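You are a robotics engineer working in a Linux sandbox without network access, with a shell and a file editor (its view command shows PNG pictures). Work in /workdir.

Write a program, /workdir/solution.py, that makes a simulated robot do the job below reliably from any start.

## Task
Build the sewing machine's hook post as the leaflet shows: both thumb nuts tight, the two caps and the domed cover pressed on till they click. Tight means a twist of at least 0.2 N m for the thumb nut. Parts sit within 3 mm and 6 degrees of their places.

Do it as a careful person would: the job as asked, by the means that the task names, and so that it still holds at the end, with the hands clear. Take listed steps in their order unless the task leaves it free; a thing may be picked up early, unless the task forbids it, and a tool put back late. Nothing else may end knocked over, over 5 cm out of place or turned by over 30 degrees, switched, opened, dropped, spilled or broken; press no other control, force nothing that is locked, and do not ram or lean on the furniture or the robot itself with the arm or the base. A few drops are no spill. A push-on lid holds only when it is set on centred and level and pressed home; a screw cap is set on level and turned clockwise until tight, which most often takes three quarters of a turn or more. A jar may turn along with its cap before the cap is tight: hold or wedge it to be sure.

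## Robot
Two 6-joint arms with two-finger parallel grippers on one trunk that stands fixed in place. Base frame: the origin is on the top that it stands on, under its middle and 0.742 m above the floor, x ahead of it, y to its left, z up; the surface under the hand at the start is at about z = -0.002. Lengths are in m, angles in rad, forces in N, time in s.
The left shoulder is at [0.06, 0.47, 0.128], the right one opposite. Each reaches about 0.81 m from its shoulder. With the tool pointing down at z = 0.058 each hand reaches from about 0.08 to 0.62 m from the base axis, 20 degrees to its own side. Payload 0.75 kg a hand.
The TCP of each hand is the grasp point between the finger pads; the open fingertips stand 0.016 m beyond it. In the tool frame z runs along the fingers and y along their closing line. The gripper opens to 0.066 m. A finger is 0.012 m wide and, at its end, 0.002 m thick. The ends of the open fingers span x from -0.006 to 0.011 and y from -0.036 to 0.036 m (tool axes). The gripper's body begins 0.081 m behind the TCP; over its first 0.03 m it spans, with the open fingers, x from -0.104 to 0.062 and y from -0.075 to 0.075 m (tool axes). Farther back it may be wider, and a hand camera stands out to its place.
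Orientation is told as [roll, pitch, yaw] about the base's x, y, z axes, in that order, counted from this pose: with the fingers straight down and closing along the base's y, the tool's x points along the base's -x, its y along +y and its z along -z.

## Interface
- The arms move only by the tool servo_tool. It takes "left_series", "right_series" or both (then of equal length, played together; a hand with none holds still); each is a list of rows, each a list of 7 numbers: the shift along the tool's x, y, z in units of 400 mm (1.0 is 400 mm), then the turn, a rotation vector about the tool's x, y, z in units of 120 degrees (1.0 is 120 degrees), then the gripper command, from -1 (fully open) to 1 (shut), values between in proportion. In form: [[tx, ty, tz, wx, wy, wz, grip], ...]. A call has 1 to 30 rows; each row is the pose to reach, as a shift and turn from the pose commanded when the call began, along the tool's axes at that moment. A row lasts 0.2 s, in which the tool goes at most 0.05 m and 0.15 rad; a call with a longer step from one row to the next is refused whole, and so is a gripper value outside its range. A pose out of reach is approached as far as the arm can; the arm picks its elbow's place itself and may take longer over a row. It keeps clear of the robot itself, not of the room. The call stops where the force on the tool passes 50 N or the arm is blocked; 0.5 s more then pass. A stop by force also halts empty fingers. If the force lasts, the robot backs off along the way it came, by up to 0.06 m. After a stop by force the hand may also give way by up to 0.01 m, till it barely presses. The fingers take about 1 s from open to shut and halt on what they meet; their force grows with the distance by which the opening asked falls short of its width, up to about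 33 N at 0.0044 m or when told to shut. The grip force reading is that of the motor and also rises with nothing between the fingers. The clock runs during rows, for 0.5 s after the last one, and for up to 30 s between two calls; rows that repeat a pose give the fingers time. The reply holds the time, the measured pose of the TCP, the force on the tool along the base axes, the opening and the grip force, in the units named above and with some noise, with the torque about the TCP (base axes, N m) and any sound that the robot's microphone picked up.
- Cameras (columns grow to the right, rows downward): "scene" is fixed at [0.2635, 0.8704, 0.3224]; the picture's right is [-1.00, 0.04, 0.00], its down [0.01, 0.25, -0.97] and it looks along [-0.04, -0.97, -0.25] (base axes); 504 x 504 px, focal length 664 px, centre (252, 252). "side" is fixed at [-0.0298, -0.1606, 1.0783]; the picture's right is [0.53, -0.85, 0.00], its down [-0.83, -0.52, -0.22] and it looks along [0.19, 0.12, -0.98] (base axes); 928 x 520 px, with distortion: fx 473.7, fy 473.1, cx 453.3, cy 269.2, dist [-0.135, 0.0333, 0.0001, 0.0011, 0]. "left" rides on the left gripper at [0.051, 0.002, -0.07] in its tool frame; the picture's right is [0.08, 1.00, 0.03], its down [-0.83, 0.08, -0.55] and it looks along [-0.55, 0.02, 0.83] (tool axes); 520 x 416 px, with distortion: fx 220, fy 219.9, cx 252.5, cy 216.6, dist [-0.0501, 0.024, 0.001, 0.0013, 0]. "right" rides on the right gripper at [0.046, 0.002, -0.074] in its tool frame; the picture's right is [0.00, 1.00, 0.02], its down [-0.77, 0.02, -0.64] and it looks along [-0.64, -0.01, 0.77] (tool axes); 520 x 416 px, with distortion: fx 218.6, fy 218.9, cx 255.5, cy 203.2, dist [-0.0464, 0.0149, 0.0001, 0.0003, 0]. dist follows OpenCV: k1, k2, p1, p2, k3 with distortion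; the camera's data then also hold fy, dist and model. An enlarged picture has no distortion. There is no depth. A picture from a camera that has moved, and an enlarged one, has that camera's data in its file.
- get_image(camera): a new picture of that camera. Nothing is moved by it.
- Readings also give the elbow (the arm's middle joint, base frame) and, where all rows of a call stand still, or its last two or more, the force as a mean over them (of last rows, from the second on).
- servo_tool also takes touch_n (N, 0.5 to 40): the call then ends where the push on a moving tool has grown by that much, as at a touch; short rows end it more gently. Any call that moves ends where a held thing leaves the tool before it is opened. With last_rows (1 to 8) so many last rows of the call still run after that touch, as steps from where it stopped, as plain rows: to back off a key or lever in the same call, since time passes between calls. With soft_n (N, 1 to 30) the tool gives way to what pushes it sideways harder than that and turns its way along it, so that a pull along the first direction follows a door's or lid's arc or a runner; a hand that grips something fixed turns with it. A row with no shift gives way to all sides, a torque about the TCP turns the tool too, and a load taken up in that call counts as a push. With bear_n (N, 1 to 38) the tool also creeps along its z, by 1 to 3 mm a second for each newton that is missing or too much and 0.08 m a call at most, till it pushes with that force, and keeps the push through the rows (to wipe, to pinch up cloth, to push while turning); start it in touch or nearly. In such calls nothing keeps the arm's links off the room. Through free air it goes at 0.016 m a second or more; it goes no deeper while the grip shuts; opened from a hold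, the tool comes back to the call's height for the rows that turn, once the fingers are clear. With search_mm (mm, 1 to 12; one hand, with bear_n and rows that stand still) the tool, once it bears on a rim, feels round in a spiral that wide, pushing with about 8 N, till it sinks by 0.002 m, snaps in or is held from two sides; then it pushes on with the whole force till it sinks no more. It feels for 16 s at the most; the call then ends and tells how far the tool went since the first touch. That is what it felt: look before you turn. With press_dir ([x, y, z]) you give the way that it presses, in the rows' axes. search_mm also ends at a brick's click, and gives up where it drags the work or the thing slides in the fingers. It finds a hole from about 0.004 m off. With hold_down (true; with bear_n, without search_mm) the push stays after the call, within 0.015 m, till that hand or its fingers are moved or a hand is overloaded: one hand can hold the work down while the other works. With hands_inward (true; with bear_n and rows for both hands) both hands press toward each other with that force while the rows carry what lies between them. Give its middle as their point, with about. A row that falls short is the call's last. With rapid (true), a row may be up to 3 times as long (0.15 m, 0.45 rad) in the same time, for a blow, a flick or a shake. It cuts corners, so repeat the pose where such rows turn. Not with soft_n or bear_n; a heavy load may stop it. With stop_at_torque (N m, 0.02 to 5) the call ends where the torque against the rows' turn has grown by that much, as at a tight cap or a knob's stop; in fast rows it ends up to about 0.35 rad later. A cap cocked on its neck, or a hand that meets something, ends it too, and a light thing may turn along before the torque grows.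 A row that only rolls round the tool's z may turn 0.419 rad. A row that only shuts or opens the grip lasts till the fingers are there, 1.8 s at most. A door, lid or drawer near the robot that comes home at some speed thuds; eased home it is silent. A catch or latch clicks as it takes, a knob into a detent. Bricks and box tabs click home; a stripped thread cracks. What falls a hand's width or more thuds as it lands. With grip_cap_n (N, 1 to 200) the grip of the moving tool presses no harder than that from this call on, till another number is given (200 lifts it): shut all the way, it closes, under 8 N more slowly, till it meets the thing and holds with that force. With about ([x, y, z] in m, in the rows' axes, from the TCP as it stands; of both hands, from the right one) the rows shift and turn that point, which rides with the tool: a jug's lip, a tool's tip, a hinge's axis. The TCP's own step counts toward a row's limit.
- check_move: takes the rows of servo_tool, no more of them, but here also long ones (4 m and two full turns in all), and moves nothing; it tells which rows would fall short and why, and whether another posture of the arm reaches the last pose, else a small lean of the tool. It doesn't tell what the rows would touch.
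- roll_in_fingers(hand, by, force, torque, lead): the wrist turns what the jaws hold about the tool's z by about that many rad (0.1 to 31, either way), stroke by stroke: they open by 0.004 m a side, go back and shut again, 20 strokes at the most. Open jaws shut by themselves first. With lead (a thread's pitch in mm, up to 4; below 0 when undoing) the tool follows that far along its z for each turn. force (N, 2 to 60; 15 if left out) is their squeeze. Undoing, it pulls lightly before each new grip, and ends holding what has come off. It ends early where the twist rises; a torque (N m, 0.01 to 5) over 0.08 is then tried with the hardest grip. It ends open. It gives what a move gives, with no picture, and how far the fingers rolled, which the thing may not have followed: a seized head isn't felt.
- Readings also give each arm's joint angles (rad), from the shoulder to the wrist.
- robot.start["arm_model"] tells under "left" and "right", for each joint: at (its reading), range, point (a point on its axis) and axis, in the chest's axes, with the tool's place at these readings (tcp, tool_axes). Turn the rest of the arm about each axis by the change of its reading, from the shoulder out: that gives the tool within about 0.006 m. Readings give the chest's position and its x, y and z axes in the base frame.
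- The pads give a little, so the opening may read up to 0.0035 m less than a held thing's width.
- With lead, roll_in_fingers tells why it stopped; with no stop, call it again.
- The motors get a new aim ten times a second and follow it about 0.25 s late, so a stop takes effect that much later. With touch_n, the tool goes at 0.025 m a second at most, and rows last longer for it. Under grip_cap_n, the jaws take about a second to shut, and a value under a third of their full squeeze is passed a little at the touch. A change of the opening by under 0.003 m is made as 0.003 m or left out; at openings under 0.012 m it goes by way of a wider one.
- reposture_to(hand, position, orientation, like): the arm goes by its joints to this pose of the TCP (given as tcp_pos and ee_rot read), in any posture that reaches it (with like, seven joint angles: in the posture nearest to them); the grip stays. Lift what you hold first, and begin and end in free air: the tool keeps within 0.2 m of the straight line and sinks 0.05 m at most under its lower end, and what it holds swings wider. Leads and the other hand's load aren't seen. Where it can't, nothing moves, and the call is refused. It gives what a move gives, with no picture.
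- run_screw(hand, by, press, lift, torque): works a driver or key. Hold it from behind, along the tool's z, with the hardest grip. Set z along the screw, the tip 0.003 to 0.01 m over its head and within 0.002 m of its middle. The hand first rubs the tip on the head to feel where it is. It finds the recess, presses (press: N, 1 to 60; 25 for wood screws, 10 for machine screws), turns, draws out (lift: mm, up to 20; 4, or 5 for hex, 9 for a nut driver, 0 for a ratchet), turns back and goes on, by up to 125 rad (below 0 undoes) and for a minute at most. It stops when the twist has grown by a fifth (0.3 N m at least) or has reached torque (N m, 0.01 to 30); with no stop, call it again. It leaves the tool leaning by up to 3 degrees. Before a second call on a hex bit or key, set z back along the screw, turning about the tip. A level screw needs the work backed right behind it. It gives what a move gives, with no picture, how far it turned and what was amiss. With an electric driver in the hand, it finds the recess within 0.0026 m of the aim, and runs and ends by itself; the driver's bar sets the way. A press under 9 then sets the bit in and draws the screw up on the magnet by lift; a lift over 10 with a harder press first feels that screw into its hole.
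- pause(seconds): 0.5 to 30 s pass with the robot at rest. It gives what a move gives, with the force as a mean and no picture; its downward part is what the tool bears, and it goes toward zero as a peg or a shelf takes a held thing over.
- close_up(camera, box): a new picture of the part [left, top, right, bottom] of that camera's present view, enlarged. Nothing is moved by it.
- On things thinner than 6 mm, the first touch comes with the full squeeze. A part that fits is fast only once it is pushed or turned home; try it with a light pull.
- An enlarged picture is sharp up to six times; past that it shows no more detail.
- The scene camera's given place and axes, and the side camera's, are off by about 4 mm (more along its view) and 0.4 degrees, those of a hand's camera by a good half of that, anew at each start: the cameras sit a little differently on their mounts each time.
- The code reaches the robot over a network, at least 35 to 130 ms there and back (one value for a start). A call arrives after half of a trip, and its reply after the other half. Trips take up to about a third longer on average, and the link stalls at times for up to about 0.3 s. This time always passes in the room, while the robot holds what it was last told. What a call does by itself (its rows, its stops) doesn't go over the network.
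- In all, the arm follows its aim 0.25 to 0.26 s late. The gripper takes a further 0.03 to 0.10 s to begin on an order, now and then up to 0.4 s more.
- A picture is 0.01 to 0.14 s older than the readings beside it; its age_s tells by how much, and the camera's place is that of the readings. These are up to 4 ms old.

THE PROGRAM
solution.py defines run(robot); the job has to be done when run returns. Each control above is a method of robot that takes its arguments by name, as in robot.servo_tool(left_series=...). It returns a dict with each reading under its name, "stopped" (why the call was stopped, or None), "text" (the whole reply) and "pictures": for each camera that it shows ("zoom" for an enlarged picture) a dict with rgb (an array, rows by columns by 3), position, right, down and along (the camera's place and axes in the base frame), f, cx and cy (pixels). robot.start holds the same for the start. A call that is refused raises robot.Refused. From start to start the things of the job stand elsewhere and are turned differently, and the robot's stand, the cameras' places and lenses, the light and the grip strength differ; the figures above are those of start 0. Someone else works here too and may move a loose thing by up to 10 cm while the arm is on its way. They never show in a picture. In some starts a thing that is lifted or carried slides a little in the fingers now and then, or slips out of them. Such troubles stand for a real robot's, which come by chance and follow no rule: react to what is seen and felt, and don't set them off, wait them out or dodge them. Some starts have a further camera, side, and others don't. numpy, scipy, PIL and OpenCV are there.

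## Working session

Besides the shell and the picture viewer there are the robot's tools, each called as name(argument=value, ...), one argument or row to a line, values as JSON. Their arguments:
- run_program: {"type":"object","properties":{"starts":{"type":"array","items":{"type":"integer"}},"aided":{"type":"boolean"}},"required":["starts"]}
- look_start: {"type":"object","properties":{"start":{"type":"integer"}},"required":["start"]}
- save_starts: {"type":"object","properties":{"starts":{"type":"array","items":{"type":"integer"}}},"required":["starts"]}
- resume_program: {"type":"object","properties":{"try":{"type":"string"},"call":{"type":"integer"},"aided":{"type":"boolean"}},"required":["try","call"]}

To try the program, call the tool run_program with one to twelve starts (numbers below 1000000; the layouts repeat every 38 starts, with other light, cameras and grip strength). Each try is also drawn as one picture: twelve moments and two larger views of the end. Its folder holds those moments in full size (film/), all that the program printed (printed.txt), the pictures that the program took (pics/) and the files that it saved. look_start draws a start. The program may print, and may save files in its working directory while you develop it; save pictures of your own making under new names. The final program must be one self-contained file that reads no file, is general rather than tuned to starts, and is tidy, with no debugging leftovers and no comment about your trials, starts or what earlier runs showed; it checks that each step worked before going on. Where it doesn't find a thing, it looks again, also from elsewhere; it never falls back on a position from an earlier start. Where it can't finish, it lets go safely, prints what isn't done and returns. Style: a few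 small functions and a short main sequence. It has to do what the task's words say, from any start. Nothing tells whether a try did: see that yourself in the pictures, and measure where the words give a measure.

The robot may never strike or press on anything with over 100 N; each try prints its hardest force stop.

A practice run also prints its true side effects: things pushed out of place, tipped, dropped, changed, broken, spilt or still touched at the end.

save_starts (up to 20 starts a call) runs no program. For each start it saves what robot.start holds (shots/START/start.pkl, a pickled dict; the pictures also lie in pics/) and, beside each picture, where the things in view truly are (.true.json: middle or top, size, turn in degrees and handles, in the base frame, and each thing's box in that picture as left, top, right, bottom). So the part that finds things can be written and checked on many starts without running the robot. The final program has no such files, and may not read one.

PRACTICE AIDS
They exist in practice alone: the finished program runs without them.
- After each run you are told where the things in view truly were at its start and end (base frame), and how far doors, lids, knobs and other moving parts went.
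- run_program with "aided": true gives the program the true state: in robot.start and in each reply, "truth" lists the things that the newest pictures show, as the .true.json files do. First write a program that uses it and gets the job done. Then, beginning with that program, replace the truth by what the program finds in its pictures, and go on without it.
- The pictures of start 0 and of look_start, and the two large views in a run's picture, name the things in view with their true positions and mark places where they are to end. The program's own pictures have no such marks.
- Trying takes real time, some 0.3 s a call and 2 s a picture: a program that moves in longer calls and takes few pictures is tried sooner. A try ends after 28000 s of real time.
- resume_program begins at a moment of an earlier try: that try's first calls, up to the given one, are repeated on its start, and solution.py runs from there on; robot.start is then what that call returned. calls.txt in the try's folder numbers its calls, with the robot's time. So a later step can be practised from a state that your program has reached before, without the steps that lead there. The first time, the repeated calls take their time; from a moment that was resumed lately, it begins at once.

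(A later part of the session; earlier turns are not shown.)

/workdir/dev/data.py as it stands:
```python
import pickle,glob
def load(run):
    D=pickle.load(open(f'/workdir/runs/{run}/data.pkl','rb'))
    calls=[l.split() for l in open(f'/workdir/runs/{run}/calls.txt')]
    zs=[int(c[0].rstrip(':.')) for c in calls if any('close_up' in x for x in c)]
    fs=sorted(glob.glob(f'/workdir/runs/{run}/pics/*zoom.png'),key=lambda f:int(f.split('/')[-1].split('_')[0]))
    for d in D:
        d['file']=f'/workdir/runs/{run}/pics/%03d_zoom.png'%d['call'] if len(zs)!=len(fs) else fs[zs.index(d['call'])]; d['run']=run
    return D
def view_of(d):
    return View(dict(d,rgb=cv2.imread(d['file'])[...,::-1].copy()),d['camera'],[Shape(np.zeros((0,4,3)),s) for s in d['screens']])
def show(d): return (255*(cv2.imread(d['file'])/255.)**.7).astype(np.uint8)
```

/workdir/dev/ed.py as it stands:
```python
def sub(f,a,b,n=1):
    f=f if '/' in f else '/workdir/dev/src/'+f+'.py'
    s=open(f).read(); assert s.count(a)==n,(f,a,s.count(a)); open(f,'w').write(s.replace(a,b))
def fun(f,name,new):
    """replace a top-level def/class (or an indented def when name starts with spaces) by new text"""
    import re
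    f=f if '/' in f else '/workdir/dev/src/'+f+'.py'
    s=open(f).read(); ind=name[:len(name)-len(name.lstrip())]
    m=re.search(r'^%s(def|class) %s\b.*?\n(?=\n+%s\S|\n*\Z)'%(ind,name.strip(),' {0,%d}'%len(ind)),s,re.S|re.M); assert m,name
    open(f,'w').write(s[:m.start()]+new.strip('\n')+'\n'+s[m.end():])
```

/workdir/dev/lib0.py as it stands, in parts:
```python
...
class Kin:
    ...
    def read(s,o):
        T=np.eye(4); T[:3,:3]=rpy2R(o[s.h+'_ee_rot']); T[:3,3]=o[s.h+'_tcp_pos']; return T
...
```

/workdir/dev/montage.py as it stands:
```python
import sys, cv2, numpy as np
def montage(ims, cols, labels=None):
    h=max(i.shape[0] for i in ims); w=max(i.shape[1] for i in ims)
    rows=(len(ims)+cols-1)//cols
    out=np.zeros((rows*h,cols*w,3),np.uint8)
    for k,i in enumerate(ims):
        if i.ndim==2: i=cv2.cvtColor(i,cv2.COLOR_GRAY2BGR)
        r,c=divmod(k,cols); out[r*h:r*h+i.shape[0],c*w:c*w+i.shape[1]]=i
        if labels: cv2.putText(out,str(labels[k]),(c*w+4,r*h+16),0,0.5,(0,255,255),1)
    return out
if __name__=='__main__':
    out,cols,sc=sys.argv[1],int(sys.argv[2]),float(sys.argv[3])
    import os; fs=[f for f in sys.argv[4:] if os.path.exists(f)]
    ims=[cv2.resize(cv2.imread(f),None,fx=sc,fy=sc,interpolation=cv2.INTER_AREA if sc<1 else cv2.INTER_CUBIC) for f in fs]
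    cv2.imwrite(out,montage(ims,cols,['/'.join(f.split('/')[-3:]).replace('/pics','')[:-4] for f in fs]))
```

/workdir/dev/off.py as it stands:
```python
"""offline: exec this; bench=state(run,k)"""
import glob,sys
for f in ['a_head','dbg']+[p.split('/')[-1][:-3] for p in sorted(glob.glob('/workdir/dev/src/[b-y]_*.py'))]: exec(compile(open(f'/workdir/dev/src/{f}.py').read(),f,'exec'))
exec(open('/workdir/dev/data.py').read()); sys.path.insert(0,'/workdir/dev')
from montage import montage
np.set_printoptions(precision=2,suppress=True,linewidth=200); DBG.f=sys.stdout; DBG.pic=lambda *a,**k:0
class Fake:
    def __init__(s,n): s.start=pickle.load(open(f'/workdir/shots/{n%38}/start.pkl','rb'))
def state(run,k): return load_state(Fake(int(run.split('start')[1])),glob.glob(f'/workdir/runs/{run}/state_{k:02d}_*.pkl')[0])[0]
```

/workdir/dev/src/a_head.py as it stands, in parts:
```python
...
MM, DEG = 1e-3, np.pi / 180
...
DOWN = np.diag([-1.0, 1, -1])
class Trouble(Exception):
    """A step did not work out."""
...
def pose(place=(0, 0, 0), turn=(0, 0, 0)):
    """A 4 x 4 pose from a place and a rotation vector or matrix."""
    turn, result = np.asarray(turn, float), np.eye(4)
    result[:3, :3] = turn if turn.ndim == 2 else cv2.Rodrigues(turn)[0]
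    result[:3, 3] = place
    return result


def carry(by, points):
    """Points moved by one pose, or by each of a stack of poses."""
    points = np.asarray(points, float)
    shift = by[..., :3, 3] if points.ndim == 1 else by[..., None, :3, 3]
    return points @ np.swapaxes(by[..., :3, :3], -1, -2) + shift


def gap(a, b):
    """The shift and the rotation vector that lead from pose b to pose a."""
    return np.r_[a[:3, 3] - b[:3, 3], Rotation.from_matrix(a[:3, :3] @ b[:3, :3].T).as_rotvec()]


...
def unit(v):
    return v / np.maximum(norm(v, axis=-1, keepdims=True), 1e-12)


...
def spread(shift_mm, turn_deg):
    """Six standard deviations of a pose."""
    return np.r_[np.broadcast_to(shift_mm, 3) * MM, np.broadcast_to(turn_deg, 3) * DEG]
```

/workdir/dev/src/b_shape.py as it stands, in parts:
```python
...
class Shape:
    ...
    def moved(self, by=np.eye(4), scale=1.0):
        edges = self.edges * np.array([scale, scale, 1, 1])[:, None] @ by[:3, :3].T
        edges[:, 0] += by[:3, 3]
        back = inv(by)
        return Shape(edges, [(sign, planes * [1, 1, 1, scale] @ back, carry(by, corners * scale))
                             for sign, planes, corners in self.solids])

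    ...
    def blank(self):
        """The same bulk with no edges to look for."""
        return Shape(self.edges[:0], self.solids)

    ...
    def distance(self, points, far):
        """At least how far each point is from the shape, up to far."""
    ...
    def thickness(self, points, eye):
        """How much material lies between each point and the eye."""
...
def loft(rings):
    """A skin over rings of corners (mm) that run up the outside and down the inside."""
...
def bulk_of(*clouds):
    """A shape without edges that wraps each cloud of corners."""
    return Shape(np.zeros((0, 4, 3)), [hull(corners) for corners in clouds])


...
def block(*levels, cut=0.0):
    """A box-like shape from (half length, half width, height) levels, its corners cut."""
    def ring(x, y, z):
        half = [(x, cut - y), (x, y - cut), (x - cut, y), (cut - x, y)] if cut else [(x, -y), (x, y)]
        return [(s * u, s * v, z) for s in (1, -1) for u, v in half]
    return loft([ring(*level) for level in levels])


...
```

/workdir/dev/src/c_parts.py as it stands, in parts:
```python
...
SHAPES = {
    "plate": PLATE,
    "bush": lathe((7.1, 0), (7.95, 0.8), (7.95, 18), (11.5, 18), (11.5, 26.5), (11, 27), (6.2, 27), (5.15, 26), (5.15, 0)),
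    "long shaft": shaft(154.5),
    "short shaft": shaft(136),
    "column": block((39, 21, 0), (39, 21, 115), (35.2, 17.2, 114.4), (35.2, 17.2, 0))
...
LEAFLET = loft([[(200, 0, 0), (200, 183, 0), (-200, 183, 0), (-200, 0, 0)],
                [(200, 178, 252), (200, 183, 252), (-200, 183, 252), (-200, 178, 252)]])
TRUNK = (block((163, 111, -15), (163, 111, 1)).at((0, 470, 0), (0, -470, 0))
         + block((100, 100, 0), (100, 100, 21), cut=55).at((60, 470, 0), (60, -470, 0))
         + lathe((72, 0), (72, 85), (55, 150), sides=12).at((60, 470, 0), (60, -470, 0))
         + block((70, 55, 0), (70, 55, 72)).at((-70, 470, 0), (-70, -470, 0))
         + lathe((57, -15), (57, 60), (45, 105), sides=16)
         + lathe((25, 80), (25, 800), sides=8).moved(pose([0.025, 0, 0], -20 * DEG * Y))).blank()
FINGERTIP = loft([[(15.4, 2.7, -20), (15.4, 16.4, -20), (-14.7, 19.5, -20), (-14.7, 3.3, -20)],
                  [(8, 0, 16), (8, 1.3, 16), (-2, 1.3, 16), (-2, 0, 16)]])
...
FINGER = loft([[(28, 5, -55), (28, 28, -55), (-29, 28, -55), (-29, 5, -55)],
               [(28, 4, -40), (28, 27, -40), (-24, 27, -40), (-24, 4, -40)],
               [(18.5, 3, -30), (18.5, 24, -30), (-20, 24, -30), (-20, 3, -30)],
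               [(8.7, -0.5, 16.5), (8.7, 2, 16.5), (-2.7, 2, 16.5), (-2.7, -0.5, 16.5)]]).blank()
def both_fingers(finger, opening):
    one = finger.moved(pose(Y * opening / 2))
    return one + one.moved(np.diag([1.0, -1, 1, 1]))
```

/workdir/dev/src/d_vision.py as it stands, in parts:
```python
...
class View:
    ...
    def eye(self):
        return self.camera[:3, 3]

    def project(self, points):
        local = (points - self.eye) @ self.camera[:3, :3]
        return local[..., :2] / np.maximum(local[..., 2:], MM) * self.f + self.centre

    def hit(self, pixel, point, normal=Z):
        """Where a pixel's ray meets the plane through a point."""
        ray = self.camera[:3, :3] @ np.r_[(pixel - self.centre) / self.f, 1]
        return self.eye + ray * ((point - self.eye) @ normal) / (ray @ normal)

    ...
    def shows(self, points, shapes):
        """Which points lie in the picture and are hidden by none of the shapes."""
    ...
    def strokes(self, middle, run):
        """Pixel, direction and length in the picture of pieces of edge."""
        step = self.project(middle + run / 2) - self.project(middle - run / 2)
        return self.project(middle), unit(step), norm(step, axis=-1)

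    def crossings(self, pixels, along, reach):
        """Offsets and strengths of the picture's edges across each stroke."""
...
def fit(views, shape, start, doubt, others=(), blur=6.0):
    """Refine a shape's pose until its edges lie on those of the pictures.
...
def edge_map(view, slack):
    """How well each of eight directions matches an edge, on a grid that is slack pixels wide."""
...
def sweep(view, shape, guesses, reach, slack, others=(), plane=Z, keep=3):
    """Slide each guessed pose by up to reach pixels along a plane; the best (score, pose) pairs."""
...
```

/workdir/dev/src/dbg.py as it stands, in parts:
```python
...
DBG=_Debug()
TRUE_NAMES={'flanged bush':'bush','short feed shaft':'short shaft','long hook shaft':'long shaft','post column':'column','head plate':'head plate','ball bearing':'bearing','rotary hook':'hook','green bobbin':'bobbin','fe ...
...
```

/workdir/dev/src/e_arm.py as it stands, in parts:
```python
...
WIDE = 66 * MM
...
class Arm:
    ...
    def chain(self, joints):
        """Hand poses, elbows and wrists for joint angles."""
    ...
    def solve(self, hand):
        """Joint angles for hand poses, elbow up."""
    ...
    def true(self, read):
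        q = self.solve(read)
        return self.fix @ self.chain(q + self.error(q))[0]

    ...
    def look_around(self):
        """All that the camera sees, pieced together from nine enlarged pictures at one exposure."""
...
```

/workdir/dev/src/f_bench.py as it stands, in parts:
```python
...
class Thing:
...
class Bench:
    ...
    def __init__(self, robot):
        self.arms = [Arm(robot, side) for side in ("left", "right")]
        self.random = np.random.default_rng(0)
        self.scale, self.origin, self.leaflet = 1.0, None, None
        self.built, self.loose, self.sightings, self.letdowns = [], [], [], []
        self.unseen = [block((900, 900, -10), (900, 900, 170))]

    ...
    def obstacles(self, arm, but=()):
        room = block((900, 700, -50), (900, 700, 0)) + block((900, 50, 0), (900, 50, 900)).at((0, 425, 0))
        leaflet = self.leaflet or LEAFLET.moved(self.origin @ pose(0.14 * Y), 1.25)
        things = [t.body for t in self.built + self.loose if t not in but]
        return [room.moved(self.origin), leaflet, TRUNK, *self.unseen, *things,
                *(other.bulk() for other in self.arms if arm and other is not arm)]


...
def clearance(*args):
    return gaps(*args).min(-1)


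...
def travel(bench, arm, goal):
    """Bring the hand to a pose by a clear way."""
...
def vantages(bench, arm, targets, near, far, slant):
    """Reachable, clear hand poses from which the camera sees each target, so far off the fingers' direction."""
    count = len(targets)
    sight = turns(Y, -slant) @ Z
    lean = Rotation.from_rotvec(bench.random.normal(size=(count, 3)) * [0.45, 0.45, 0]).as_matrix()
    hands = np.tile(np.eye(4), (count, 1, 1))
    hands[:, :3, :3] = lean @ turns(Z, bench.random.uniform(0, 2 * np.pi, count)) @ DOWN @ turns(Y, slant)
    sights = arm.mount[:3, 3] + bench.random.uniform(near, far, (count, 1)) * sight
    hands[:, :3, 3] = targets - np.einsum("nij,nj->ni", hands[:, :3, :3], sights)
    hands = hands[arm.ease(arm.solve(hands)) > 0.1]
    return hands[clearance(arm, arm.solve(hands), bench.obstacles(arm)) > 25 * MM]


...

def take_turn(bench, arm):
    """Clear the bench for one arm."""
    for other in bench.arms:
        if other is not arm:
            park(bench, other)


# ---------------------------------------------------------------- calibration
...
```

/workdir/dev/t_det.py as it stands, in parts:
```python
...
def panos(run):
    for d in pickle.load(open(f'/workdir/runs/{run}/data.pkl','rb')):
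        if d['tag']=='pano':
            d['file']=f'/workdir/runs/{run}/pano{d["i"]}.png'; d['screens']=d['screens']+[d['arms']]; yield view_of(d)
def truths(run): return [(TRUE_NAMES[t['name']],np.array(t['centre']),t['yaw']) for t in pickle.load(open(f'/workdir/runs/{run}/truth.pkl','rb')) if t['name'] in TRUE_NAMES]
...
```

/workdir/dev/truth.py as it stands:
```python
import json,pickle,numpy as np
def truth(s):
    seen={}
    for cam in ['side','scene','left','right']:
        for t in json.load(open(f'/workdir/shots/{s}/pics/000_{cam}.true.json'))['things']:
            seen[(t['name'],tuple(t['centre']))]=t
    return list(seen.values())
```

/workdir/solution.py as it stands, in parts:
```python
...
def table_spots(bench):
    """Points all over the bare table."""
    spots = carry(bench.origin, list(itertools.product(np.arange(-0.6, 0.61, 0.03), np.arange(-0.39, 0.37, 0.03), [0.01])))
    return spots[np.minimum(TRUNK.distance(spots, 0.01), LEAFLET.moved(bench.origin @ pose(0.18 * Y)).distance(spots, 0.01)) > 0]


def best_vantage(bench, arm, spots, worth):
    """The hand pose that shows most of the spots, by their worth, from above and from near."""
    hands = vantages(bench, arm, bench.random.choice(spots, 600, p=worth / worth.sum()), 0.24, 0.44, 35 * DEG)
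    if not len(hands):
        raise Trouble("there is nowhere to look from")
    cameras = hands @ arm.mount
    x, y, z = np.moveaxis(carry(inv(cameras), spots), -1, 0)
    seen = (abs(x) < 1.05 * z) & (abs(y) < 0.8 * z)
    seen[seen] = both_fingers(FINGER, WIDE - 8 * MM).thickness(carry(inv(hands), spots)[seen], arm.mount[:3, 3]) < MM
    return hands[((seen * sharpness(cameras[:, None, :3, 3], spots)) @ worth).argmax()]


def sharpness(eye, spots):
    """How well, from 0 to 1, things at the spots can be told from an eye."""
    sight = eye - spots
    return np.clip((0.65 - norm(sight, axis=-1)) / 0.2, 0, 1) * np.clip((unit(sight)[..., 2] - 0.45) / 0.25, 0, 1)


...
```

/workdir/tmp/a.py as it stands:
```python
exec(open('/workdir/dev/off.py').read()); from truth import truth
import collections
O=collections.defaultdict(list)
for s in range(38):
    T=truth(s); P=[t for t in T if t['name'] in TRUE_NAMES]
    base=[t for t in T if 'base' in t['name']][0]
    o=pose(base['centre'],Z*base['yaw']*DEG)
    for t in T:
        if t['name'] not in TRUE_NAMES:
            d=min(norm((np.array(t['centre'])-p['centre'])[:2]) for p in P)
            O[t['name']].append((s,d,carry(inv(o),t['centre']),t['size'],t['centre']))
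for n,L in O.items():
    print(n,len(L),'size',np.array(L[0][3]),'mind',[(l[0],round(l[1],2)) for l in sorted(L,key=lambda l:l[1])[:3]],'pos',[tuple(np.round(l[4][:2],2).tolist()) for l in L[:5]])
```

```bash
cd /workdir && sed -i "/base=\[t/d; /o=pose(base/d; s/carry(inv(o),t\['centre'\])/0/" tmp/a.py && python3 tmp/a.py | sed 's/np.float64//g' | cut -c1-260; python3 -c "
import json;d=json.load(open('/workdir/shots/2/pics/000_scene.true.json'));print(d.keys());print([ (k,v) for k,v in d.items() if k!='things']);print(d['things'][0])"; python3 dev/montage.py tmp/m.jpg 4 0.42 $(for i in 0 1 2 3 4 5 6 7 8 9 10 11 12 13 14 15 16 17 18 19 20 21 22 23 24 25 26 27 28 29 30 31 32 33 34 35 36 37; do echo shots/$i/pics/000_side.png; done)
```

```text
leaflet 7 size [0.4  0.18 0.25] mind [(4, (0.13)), (29, (0.18)), (32, (0.19))] pos [(0.53, 0.01), (0.52, 0.03), (0.53, 0.09), (0.56, -0.07), (0.58, 0.08)]
dict_keys(['time_s', 'things'])
[('time_s', 0.0)]
{'name': 'flanged bush', 'centre': [0.438, 0.053, 0.01], 'size': [0.022, 0.022, 0.026], 'yaw': 22.0, 'tilt': 0, 'foot_top_z': [-0.003, 0.023], 'box': [248, 288, 258, 298]}
```

View /workdir/tmp/m.jpg

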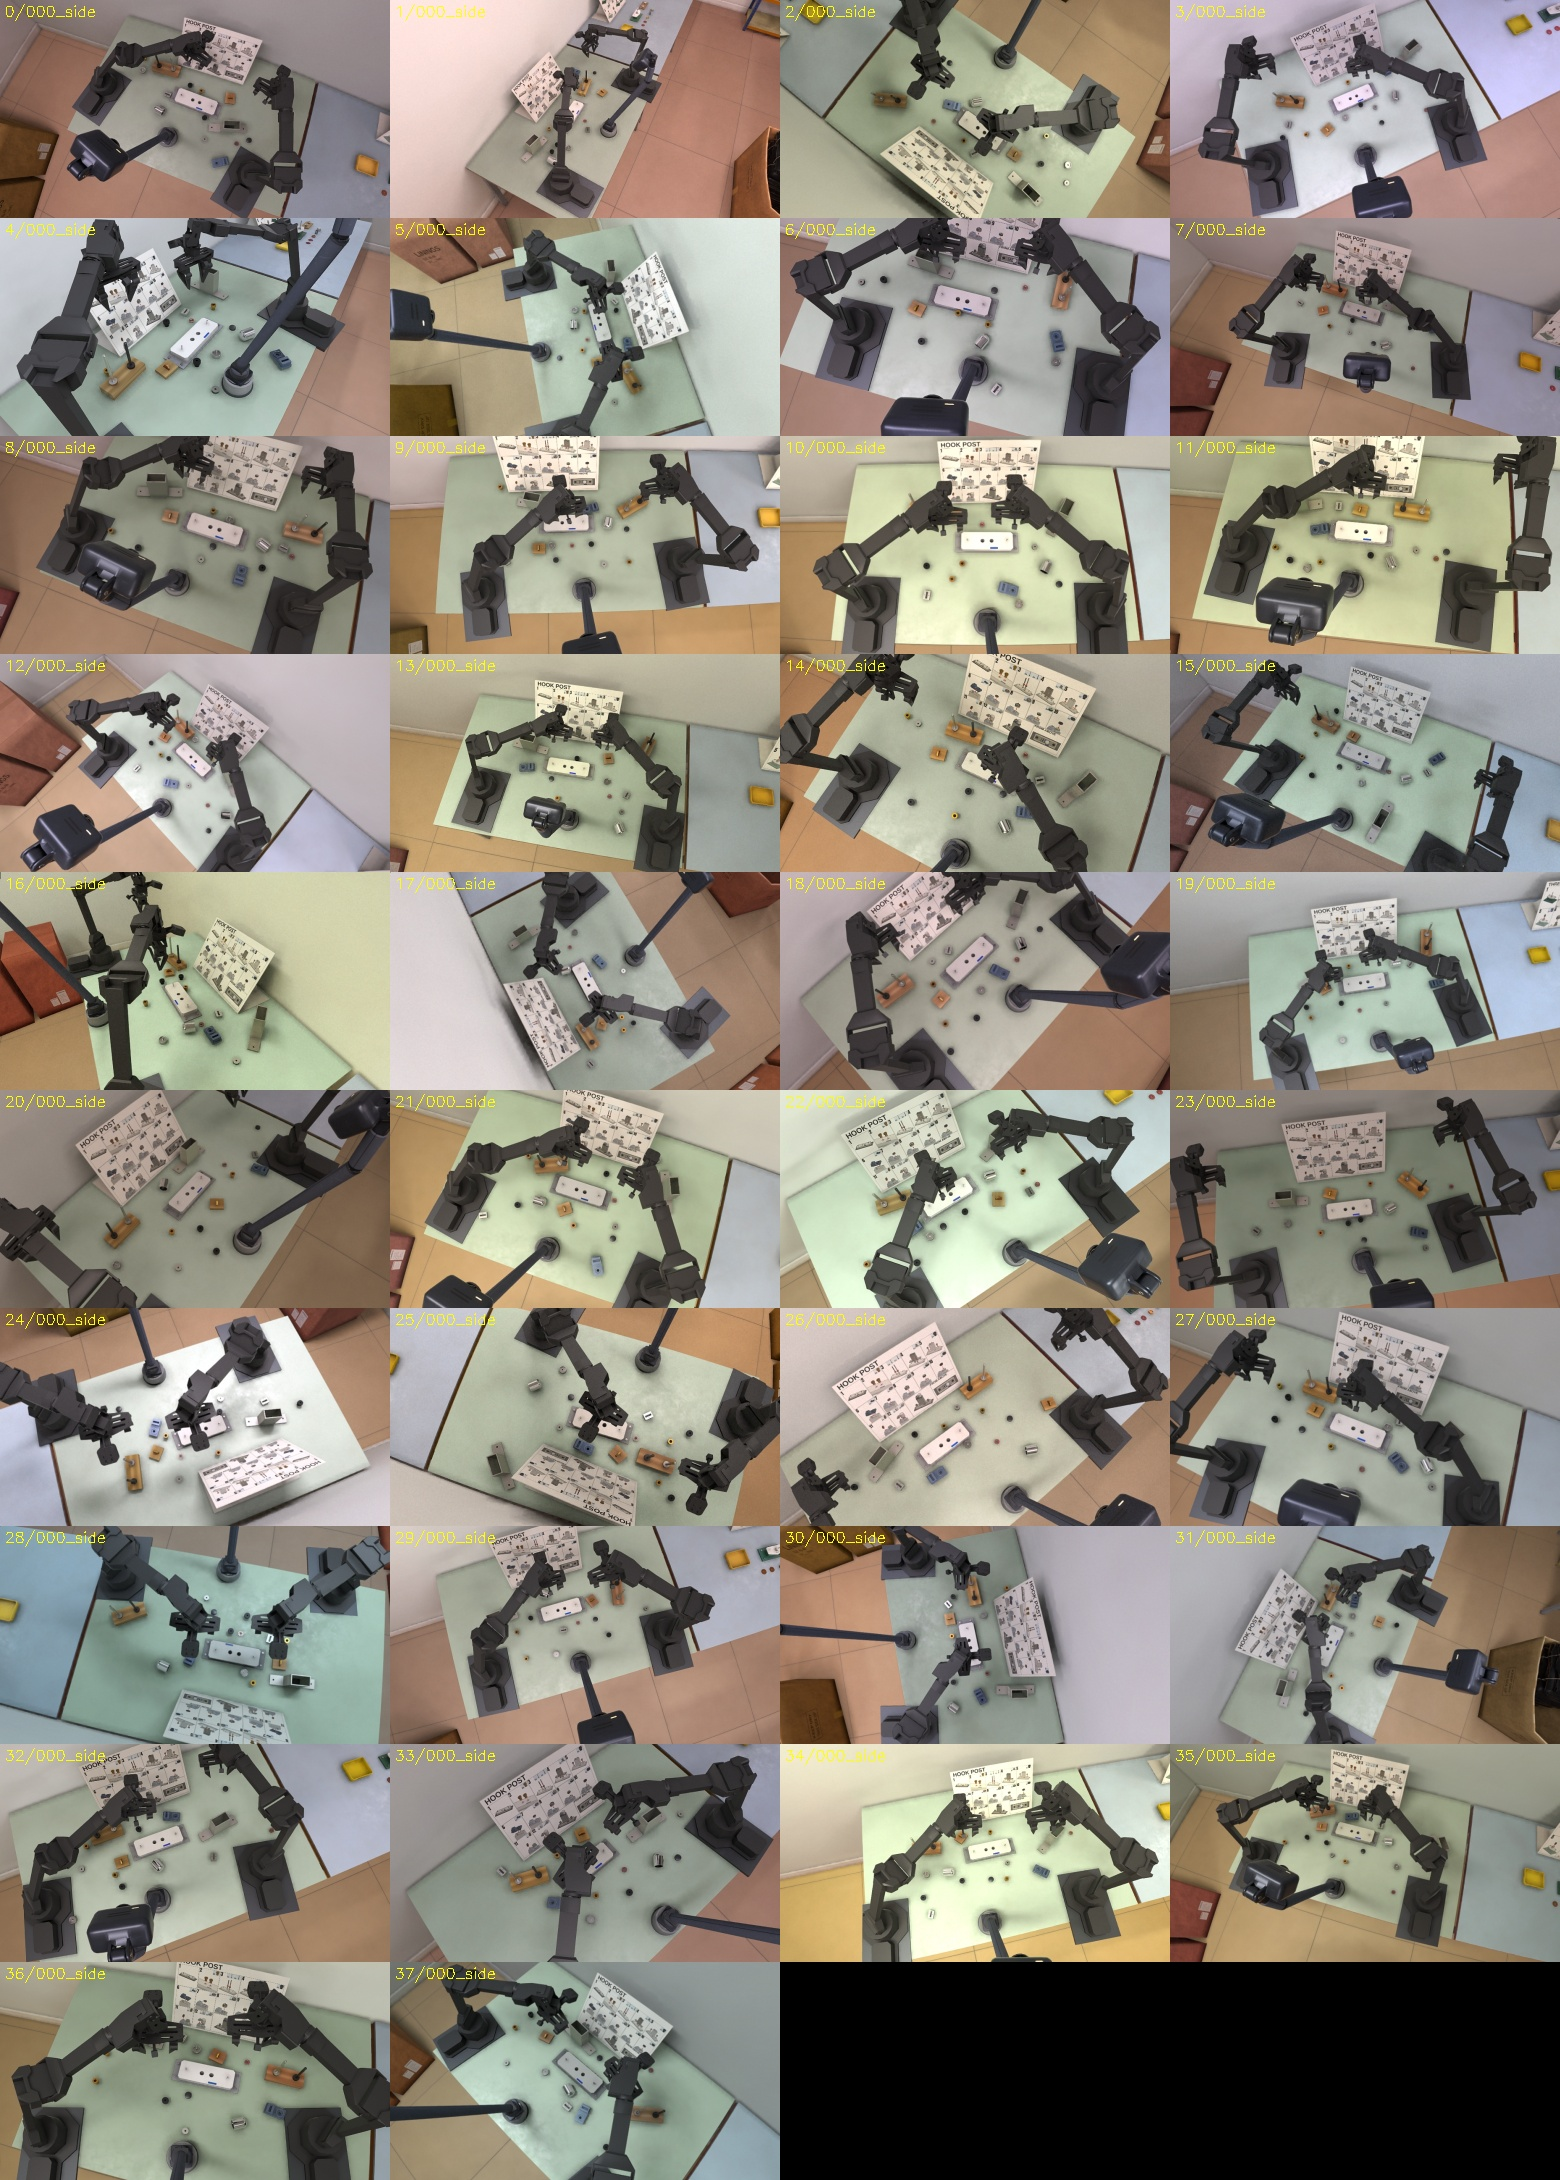

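```bash
cd /workdir && cat > tmp/a.py <<'EOF'
import pickle,numpy as np,glob
R=sum((pickle.load(open(f,'rb')) for f in sorted(glob.glob('/workdir/tmp/det*.pkl'))),[])
np.set_printoptions(precision=1,suppress=True,linewidth=200)
for n in sorted({r['name'] for r in R}):
    d=[r['own']*1e3 for r in R if r['name']==n and r['own']<.02 and r['q']>.55 and r['share']>.7 and r['sharp']>0]
    print(n,len(d),np.percentile(d,[50,90,100]))
EOF
python3 tmp/a.py; python3 - <<'EOF'
import sys; sys.path.insert(0,'/workdir/dev')
from truth import truth
import numpy as np
for s in (0,1,2,3,4,5):
    print([(t['name'][:12],t['centre'],t['yaw']) for t in truth(s) if any(k in t['name'] for k in('shaft','wheel','slot'))])
EOF
```

```text
bearing 19 [4.4 6.8 7.1]
bobbin 31 [5.6 8.6 8.8]
bobbin cap 30 [5.2 8.  8.8]
bush 55 [ 4.5  7.5 15. ]
column 20 [ 5.  10.4 12.3]
dome 15 [ 4.7 11.  14. ]
head plate 26 [5.1 7.8 8.4]
hook 26 [5.1 7.6 8.5]
long shaft 17 [ 4.7  9.  10.5]
needle cap 29 [3.8 5.2 7.3]
nut 51 [ 6.9  9.4 12.5]
shaft block 37 [ 5.1  7.4 15.6]
short shaft 22 [4.3 7.8 9. ]
wheel 4 [4.5 4.8 4.8]
wheel block 28 [4.  5.  5.8]
[('short feed s', [0.317, 0.261, 0.077], -124.0), ('long hook sh', [0.339, 0.179, 0.086], -115.0), ('feed wheel', [0.367, -0.179, 0.018], 24.0)]
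[('short feed s', [0.333, -0.281, 0.071], -9.0), ('long hook sh', [0.316, -0.2, 0.081], 125.0), ('feed wheel', [0.19, -0.265, 0.014], -99.0), ('shaft block', [0.324, -0.241, 0.01], 102.0)]
[('short feed s', [0.456, -0.299, 0.069], -13.0), ('long hook sh', [0.493, -0.368, 0.078], 168.0), ('feed wheel', [0.359, 0.281, 0.015], 88.0), ('slotted bloc', [0.36, 0.28, 0.004], -92.0)]
[('short feed s', [0.343, 0.28, 0.06], -177.0), ('long hook sh', [0.368, 0.351, 0.068], 34.0), ('feed wheel', [0.172, 0.157, 0.008], 121.0), ('shaft block', [0.355, 0.316, 0.004], -109.0)]
[('short feed s', [0.306, 0.22, 0.073], 4.0), ('long hook sh', [0.289, 0.304, 0.083], 137.0), ('feed wheel', [0.22, 0.128, 0.014], -88.0)]
[('short feed s', [0.445, -0.295, 0.077], 173.0), ('long hook sh', [0.425, -0.214, 0.087], -13.0), ('feed wheel', [0.289, -0.129, 0.019], 1.0), ('slotted bloc', [0.289, -0.131, 0.007], -179.0)]
```

```bash
cd /workdir && cat > tmp/a.py <<'EOF'
import pickle,numpy as np,glob,collections
R=sum((pickle.load(open(f,'rb')) for f in sorted(glob.glob('/workdir/tmp/det*.pkl'))),[])
np.set_printoptions(precision=1,suppress=True,linewidth=200)
G=collections.defaultdict(dict)
for r in R:
    if r['own']<.012 and r['q']>.55 and r['share']>.7 and r['sharp']>0 and r['name'] not in('bush','nut'):
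        g=G[r['name'],r['run']]
        if r['i'] not in g or g[r['i']]['q']<r['q']: g[r['i']]=r
for n in sorted({k[0] for k in G}):
    print(n,[np.ptp([r['pose'][:3,3]*1e3 for r in g.values()],axis=0) for k,g in G.items() if k[0]==n and len(g)>1])
EOF
python3 tmp/a.py | sed 's/array//g; s/[(),]//g' | tr -s ' '
```

```text
bearing [[0.3 1.7 1.5] [1.7 0.3 0.4] [0.5 4. 0.6] [1. 1. 2.]]
bobbin [[7.2 1.4 1.1] [2.6 0.2 0.7] [0.5 0.9 3. ] [10.1 0.2 0.2] [1.5 1.2 0.6] [0.5 3.8 1.8]]
bobbin cap [[6.6 0.7 1.2] [0.2 1.6 1.6] [1.4 6.6 1.5] [9.9 1.3 1.1] [1.2 2.5 0.9] [3.1 0.1 0.9]]
column [[0.2 0.1 1.3] [2.5 1.4 2.1]]
dome [[0.4 0. 0.2] [3.2 0.3 2.1] [0.5 0.9 1. ]]
head plate [[0.6 2.3 0.4] [1.2 4.1 0.9] [1.2 0.8 0.1] [1. 0.7 1.1] [5.1 0.6 3.4] [0.5 0.1 1.8]]
hook [[2.4 2.4 0.6] [1.5 0.4 1. ] [0.1 0.9 0.8] [4.4 1.3 2.4] [0. 1.2 0.5] [1.2 0.8 2.8]]
long shaft [[4.1 1.3 1.8] [0.4 1.6 0.1] [1.5 0.5 0.2] [2.9 0.9 1.2]]
needle cap [[0.2 3.3 0.2] [1.1 5.9 1.8] [1.7 1.3 0.9] [0.4 1.1 0.3] [1.9 1.2 1.7] [1. 0.1 0.8]]
shaft block [[6.2 1.2 2.5] [0.7 0.2 0.5] [0.4 1.6 0.4] [5. 1.1 6. ] [1.5 1.1 2.1] [0.8 0.3 0.8]]
short shaft [[1.3 1.9 1.9] [0. 1.4 0.4] [0.3 1.2 0.5] [5.7 2.1 1.8] [2. 2.9 0.9]]
wheel []
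wheel block [[2.5 3.1 1.9] [1.2 1.7 0.7] [0.8 2.8 2.4] [1.4 0.1 0.9] [0.9 1.1 0.8] [0.7 0.1 1.3]]
```

```bash
cd /workdir && cat > tmp/a.py <<'EOF'
__name__='x'; exec(open('/workdir/dev/t_det.py').read())
ims=[];lab=[]
for n in (1,3,5,7):
    run=f'020_start{n}'; b=state(run,0); V=list(panos(run)); R=pickle.load(open(f'/workdir/tmp/det{n}.pkl','rb'))
    for t in truths(run):
      if t[0] in('nut','bobbin cap'):
        for i,v in enumerate(V):
            c={nm:max([r for r in R if r['i']==i and r['name']==nm and norm(r['pose'][:2,3]-t[1][:2])<.03 and r['share']>.7 and r['sharp']>.3],key=lambda r:r['q'],default=None) for nm in('nut','bobbin cap')}
            if c[t[0]] is None: continue
            u,w=v.project(t[1]).astype(int); im=(255*(v.rgb[max(w-45,0):w+45,max(u-45,0):u+45,::-1]/255.)**.5).astype(np.uint8)
            ims.append(cv2.resize(im,None,fx=2,fy=2,interpolation=cv2.INTER_CUBIC)); lab.append(' '.join('%.2f/%d'%(r['q'],r['L']) if r else '-' for r in c.values()))
cv2.imwrite('/workdir/tmp/m.jpg',montage(ims,8,lab))
EOF
python3 tmp/a.py
```

```text
(no output)
```

View /workdir/tmp/m.jpg

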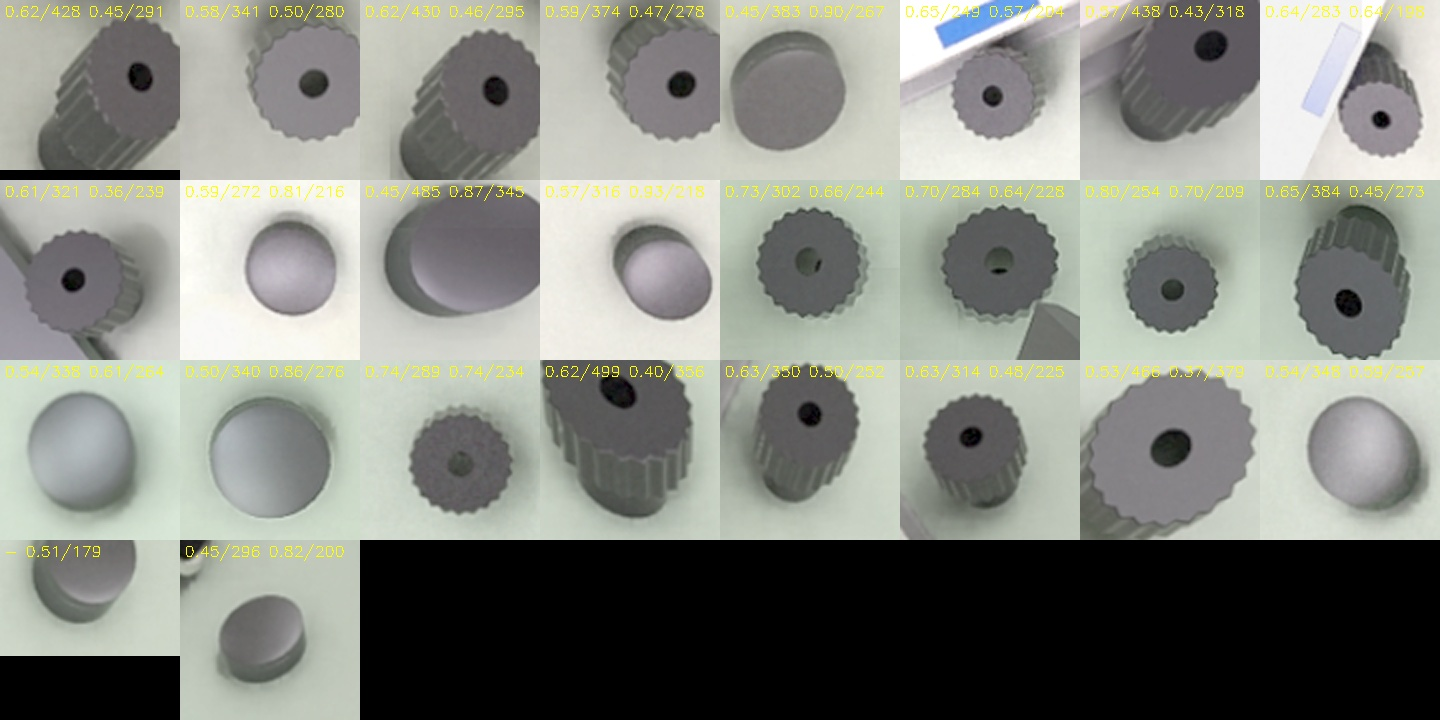

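```bash
cd /workdir && cat > dev/src/h_survey.py <<'EOF'
# ---------------------------------------------------------------- finding the parts

ROUND = ["bush", "long shaft", "short shaft", "nut", "bearing", "hook", "bobbin", "bobbin cap", "wheel", "dome"]
LARGE = ["column", "long shaft", "short shaft", "shaft block", "head plate", "wheel block"]
DARK, BRIGHT = ["nut", "bobbin cap", "short shaft"], ["long shaft", "hook", "bobbin", "dome", "needle cap"]
UPRIGHT, LYING, OVERTURNED = (0, 0, 0), (0, 90, 0), (0, 180, 0)
LAID_OUT = {"long shaft": (UPRIGHT, 6), "short shaft": (UPRIGHT, 6), "dome": (LYING, 0)}
FALLEN = {}


def table_spots(bench):
    """Points all over the bare table."""
    spots = carry(bench.origin, list(itertools.product(np.arange(-0.6, 0.61, 0.03), np.arange(-0.39, 0.37, 0.03), [0.01])))
    return spots[np.minimum(TRUNK.distance(spots, 0.01), LEAFLET.moved(bench.origin @ pose(0.18 * Y)).distance(spots, 0.01)) > 0]


def sharpness(eye, spots):
    """How well, from 0 to 1, things at the spots can be told from an eye."""
    sight = eye - spots
    return np.clip((0.65 - norm(sight, axis=-1)) / 0.2, 0, 1) * np.clip((unit(sight)[..., 2] - 0.45) / 0.25, 0, 1)


def overview(bench, spots, worth, earlier):
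    """A wide picture, from a new place, that shows most of the spots by their worth."""
    options = []
    for arm in bench.arms:
        hands = vantages(bench, arm, bench.random.choice(spots, 600, p=worth / worth.sum()), 0.24, 0.44, 35 * DEG)
        cameras = hands @ arm.mount
        x, y, z = np.moveaxis(carry(inv(cameras), spots), -1, 0)
        seen = (abs(x) < 1.05 * z) & (abs(y) < 0.8 * z)
        seen[seen] = both_fingers(FINGER, WIDE - 12 * MM).thickness(carry(inv(hands), spots)[seen], arm.mount[:3, 3]) < MM
        gains = (seen * sharpness(cameras[:, None, :3, 3], spots) * np.sqrt(abs(z) / norm([x, y, z], axis=0))) @ worth
        for view in earlier:
            gains *= np.minimum(norm(cameras[:, :3, 3] - view.eye, axis=1) / 0.12, 1)
        options += [(gain * (0.8 if parked(arm) else 1), arm, hand) for gain, hand in zip(gains, hands)]
    if not options:
        raise Trouble("there is nowhere to look from")
    _, arm, hand = max(options, key=lambda option: option[0])
    take_turn(bench, arm)
    travel(bench, arm, hand)
    view = arm.look_around()
    view.screens += [other.bulk(other is not arm).moved(inv(view.camera)) for other in bench.arms]
    return view


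def find_leaflet(bench, views):
    """The leaflet's bulk: its front and sides are the outermost long edges behind the plate."""
    def outermost(starts, run):
        points = carry(bench.origin, starts[:, None] + np.linspace(0, 1, 40)[:, None] * run).reshape(-1, 3)
        scores = np.zeros(len(starts))
        for view in views:
            seen, strength = view.shows(points, [TRUNK]), np.zeros(len(points))
            if seen.any():
                pixels, along, _ = view.strokes(points[seen], bench.origin[:3, :3] @ run / 40)
                strength[seen] = view.crossings(pixels, along, 3)[1].max(1)
            scores = np.maximum(scores, strength.reshape(-1, 40).sum(1) / (seen.reshape(-1, 40).sum(1) + 10))
        return starts[(scores > 0.5).argmax()]

    front = outermost(np.linspace([-0.14, 0.135, 0], [-0.14, 0.21, 0], 38), 0.28 * X)[1]
    slope = np.array([0, 0.205, 0.283])
    ends = [outermost(np.linspace([0.28 * s, front, 0], [0.14 * s, front, 0], 70), 0.6 * slope) for s in (-1, 1)]
    return bulk_of(carry(bench.origin, [end + step for end in ends for step in (-0.01 * Z, slope, slope * Y)]))


def rests(bench, name, fallen):
    """The poses, over the base frame's origin, in which a thing can be found."""
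    shape, result = bench.shape(name), []
    for tilt, lift in [LAID_OUT.get(name, (UPRIGHT, 0))] + [(tilt, 0) for tilt in FALLEN.get(name, []) if fallen]:
        rest = pose(turn=np.array(tilt) * DEG)
        corners = carry(rest, shape.corners)
        rest[2, 3] = bench.level + lift * MM * bench.scale - corners[:, 2].min()
        count = 1 if name in ROUND and abs(rest[2, 2]) > 0.99 else int(12 + 260 * np.ptp(corners[:, :2], axis=0).max())
        result += [pose(turn=Z * 2 * np.pi * k / count) @ rest for k in range(count)]
    return result


def busy_pixels(bench, view, known):
    """Pixels, on a coarse grid, with edges where the table should be bare."""
    strength = cv2.dilate(edge_map(view, 3).max(0), np.ones((5, 5)))
    pixels = np.argwhere(strength[2::5, 2::5] > 0.6)[:, ::-1] * 15 + 7
    rays = np.c_[(pixels - view.centre) / view.f, np.ones(len(pixels))] @ view.camera[:3, :3].T
    points = view.eye + rays * (bench.level + 5 * MM - view.eye[2]) / np.minimum(rays[:, 2:], -0.01)
    x, y, _ = carry(inv(bench.origin), points).T
    bare = (abs(x) < 0.62) & (abs(y + 0.02) < 0.39) & (sharpness(view.eye, points) > 0)
    for shift in np.array([X, -X, Y, -Y]) * 6 * MM:
        bare[bare] = view.shows(points[bare] + shift, known)
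    return pixels[bare]


def fit_on_table(view, shape, guess, others=(), blur=4):
    upright = pose(turn=guess[:3, :3])
    match = fit([view], shape.moved(upright), pose(guess[:3, 3]), spread([5, 5, 2], [0.5, 0.5, 5]), others, blur)
    match.pose = match.pose @ upright
    return match


def lightness(view, body):
    """How light a body looks against what is around it."""
    outline = cv2.convexHull(view.project(body.corners).astype(np.float32))[:, 0]
    inner = view.project(np.concatenate([0.8 * c + 0.2 * c.mean(0) for sign, _, c in body.solids if sign > 0]))
    own, around = (np.median(cv2.remap(view.tone, p[None].astype(np.float32), None, cv2.INTER_LINEAR,
                                       borderMode=cv2.BORDER_REPLICATE).mean(2))
                   for p in (inner, outline + 14 * unit(outline - outline.mean(0))))
    return (own + 5) / (around + 5)


def candidates(bench, view, name, pixels, known, fallen):
    """Things of one kind that the picture may show around the pixels, each with the length of edge that speaks for it."""
    shape, guesses, tried = bench.shape(name), [], []
    slack = 5 if np.ptp(shape.corners, axis=0)[:2].max() > 0.1 else 3
    cells = (np.unique(pixels // (30 * slack), axis=0) + 0.5) * 30 * slack
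    for rest in rests(bench, name, fallen):
        middle = carry(rest, shape.edges[:, 0].mean(0))
        guesses += [pose(view.hit(cell, middle) - middle) @ rest for cell in cells]
    for _, guess in sweep(view, shape, guesses, 19 * slack, slack, keep=40):
        if len(tried) < 12 and sum(norm((guess - other)[:3, 3]) < 15 * MM for other in tried) < 2:
            tried.append(guess)
            match = fit_on_table(view, shape, guess, known, 1.5 * slack)
            body = shape.moved(match.pose)
            light, clear = lightness(view, body), view.shows(body.edges[::5, 0] + 8 * MM * Z, known).mean()
            if match.quality > 0.5 and clear > 0.65 and not (name in DARK and light > 0.66 or name in BRIGHT and light < 0.55):
                yield (match.quality - 0.4) * match.length, Thing(name, shape, match.pose)


def spot_things(bench, view, names, fallen):
    """The things that best explain one wide picture; the large ones are told first."""
    things = []
    for group in [n for n in LARGE if n in names], [n for n in SHAPES if n in names and n not in LARGE]:
        known = [bench.leaflet, TRUNK, *(t.body for t in bench.built + bench.loose + things)]
        pixels = busy_pixels(bench, view, known)
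        claims = [claim for name in group for claim in candidates(bench, view, name, pixels, known, name in fallen)]
        for _, thing in sorted(claims, key=lambda claim: -claim[0]):
            apart = all(t.body.distance(thing.middle[None], 0.1)[0] > 4 * MM for t in things)
            if apart and sum(t.name == thing.name for t in things) < names.count(thing.name):
                things.append(thing)
    return things


def survey(bench, names, fallen=()):
    """Look over the table until each of the named things has been seen in the same place twice."""
    bench.unseen, bench.loose = [HEADROOM, *(t.body for t in bench.loose)], []
    spots, names, views, hunches = table_spots(bench), list(names), [], []
    looks, likely = np.zeros(len(spots)), np.exp(-norm(spots - bench.origin[:3, 3], axis=1) ** 2 / 0.15)
    while names:
        if len(views) == 24:
            raise Trouble("not found: " + ", ".join(names))
        hints = sum(np.exp(-norm(spots[:, :2] - t.middle[:2], axis=1) ** 2 / 0.002) for t in hunches if t.name in names)
        view = overview(bench, spots, likely * 0.2 ** looks + 10 * hints * 0.3 ** looks, views)
        views.append(view)
        bench.leaflet = find_leaflet(bench, views)
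        for thing in spot_things(bench, view, names, names if len(views) > 9 else fallen):
            if any(t.name == thing.name and norm((t.pose - thing.pose)[:3, 3]) < 15 * MM
                   and abs(t.pose[:3, 2] @ thing.pose[:3, 2]) > 0.9 for t in hunches):
                names.remove(thing.name)
                bench.loose.append(thing)
            hunches.append(thing)
        looks += view.shows(spots, [bench.leaflet, TRUNK, *(t.body for t in bench.built)]) * sharpness(view.eye, spots)
        DBG.pano(bench, view, len(views), names, hunches)  #D
    bench.unseen = []


EOF
python3 - <<'EOF'
exec(open('/workdir/dev/ed.py').read())
sub('f_bench',"self.unseen = [block((900, 900, -10), (900, 900, 170))]","self.unseen = [HEADROOM]")
sub('c_parts',"FINGERTIP = loft(","HEADROOM = block((900, 900, -10), (900, 900, 170)).blank()\nFINGERTIP = loft(")
fun('f_bench','park','''
def home(arm):
    return pose(arm.shoulder + [0.2, 0, 0.16], DOWN)


def parked(arm):
    return norm(gap(home(arm), arm.hand)[:3]) < 0.04
''')
fun('f_bench','take_turn','''
def take_turn(bench, arm):
    """Clear the bench for one arm: any other folds away in front of its own shoulder."""
    for other in bench.arms:
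        if other is not arm and not parked(other):
            travel(bench, other, home(other))
''')
sub('f_bench',"bench.obstacles(arm)) > 25 * MM]","[*bench.obstacles(None), *stands]) > 25 * MM]")
sub('f_bench',"    return hands[clearance(arm","    stands = [other.bulk(hand=home(other)) for other in bench.arms if other is not arm]\n    return hands[clearance(arm")
fun('e_arm','    bulk','''
    def bulk(self, whole=True, hand=None):
        """The arm as an obstacle, with or without its hand."""
        hand, elbow, wrist = self.chain(self.solve(self.hand if hand is None else hand))
        cube = np.array(list(itertools.product((-1, 1), repeat=3))) * 35 * MM
        outline = carry(hand, np.array([(x, y * s, z) for s in (-1, 1) for x, y, z in [
            (0, 38, 16), (28, 60, -45), (-28, 60, -45), (65, 10, -80), (20, 75, -85), (-20, 75, -85),
            (-115, 22, -95), (-115, 22, -135), (35, 35, -220), (-35, 35, -220)]]) * MM)
        return bulk_of(np.r_[self.shoulder + cube, elbow + cube], np.r_[elbow + cube, wrist + cube], *[outline] * whole)
''')
EOF
cat > dev/t_det.py <<'EOF'
exec(open('/workdir/dev/off.py').read())
def panos(run):
    for d in pickle.load(open(f'/workdir/runs/{run}/data.pkl','rb')):
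        if d['tag']=='pano':
            d['file']=f'/workdir/runs/{run}/pano{d["i"]}.png'; d['screens']=d['screens']+([d['arms']] if 'arms' in d else []); yield view_of(d)
def truths(run): return [(TRUE_NAMES[t['name']],np.array(t['centre']),t['yaw']) for t in pickle.load(open(f'/workdir/runs/{run}/truth.pkl','rb')) if t['name'] in TRUE_NAMES]
if __name__=='__main__':
  for n in sys.argv[1:]:
    run=f'020_start{n}'; b=state(run,0); V=list(panos(run)); T=truths(run); C=[0]*len(T); bad=[]; t0=time.time()
    b.leaflet=find_leaflet(b,V); names=[n for n in list(SHAPES)[1:] if n!='wheel']+['nut','bush']
    for i,v in enumerate(V):
        for th in spot_things(b,v,names,()):
            k=[k for k,t in enumerate(T) if t[0]==th.name and norm(t[1]-th.middle)<.017]
            if k:
                C[k[0]]+=1; a=T[k[0]][2]*DEG; u=np.array([np.cos(a),np.sin(a),0])
                if th.name=='dome' and -u@th.pose[:3,2]<.95 or th.name=='head plate' and u@th.pose[:3,0]<.95 or th.name in('column','needle cap','wheel block') and abs(u@th.pose[:3,0])<.95: bad.append((i,th.name,'yaw'))
            else: near=min(T,key=lambda t:norm(t[1]-th.middle)); bad.append((i,th.name,near[0],int(1e3*norm(near[1]-th.middle))))
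        v.maps={}
    print(run,'%.0fs'%(time.time()-t0),' '.join('%s:%d'%(t[0],c) for t,c in sorted(zip(T,C),key=lambda x:x[1])),'\n   BAD',bad,flush=True)
EOF
(python3 dev/t_det.py 1 2 3 5 & python3 dev/t_det.py 7 15 27; wait)
```

```text
020_start1 45s long shaft:0 wheel:0 bush:1 bobbin cap:1 short shaft:2 head plate:2 bearing:2 bobbin:2 nut:2 nut:2 needle cap:2 dome:2 wheel block:2 shaft block:2 bush:3 column:3 hook:3 
   BAD [(2, 'shaft block', 'column', 57), (2, 'dome', 'yaw'), (3, 'shaft block', 'dome', 130), (3, 'dome', 'yaw'), (3, 'bobbin', 'bush', 41), (5, 'dome', 'shaft block', 56)]
020_start7 49s wheel:0 bush:1 head plate:1 bearing:1 dome:1 bush:2 column:2 bobbin cap:2 needle cap:2 wheel block:2 long shaft:3 hook:3 nut:3 nut:3 shaft block:3 short shaft:4 bobbin:4 
   BAD [(0, 'wheel block', 'hook', 114), (0, 'needle cap', 'column', 137), (3, 'wheel block', 'bearing', 305), (4, 'dome', 'yaw')]
020_start2 46s wheel:0 nut:1 dome:1 short shaft:2 long shaft:2 column:2 head plate:2 bearing:2 hook:2 bobbin:2 bobbin cap:2 needle cap:2 wheel block:2 shaft block:2 bush:3 bush:3 nut:3 
   BAD [(0, 'shaft block', 'dome', 99), (1, 'nut', 'bobbin cap', 10), (2, 'dome', 'column', 81), (3, 'dome', 'yaw'), (5, 'dome', 'column', 108)]
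020_start15 47s wheel:0 short shaft:1 column:1 bush:2 head plate:2 needle cap:2 dome:2 bush:3 long shaft:3 bearing:3 hook:3 nut:3 nut:3 shaft block:3 bobbin cap:4 bobbin:5 
   BAD [(0, 'column', 'nut', 95), (0, 'wheel block', 'wheel', 16), (0, 'dome', 'yaw'), (1, 'wheel block', 'wheel', 15), (1, 'shaft block', 'column', 130), (1, 'dome', 'dome', 26), (1, 'bush', 'bearing', 9), (2, 'wheel block', 'wheel', 18), (3, 'wheel block', 'wheel', 15), (3, 'dome', 'wheel', 52), (4, 'dome', 'column', 89), (5, 'column', 'nut', 73), (5, 'dome', 'yaw')]
020_start3 42s wheel:0 bearing:1 nut:1 needle cap:1 bush:2 bush:2 long shaft:2 column:2 head plate:2 dome:2 wheel block:2 short shaft:3 hook:3 bobbin:3 nut:3 bobbin cap:3 shaft block:3 
   BAD [(0, 'nut', 'bobbin cap', 13), (1, 'shaft block', 'column', 62), (1, 'dome', 'yaw'), (1, 'needle cap', 'head plate', 13), (2, 'bush', 'bobbin', 16), (4, 'dome', 'yaw'), (5, 'dome', 'column', 78)]
020_start27 42s wheel:0 dome:0 column:1 bush:2 short shaft:2 long shaft:2 head plate:2 bearing:2 hook:2 bobbin:2 needle cap:2 bush:3 nut:3 wheel block:3 shaft block:3 nut:4 bobbin cap:4 
   BAD [(0, 'dome', 'head plate', 1), (1, 'wheel block', 'column', 76), (1, 'bush', 'bobbin', 7), (2, 'wheel block', 'shaft block', 86), (2, 'dome', 'nut', 137), (4, 'dome', 'shaft block', 80)]
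020_start5 47s wheel:0 bush:2 short shaft:2 long shaft:2 column:2 head plate:2 hook:2 nut:2 bobbin cap:2 dome:2 bush:3 bobbin:3 nut:3 wheel block:3 shaft block:3 bearing:4 needle cap:4 
   BAD [(0, 'dome', 'wheel', 11), (1, 'shaft block', 'nut', 204), (1, 'wheel block', 'bush', 52), (1, 'dome', 'yaw'), (2, 'dome', 'yaw'), (2, 'bobbin', 'bush', 22), (2, 'bobbin cap', 'nut', 21), (5, 'dome', 'needle cap', 90)]
```

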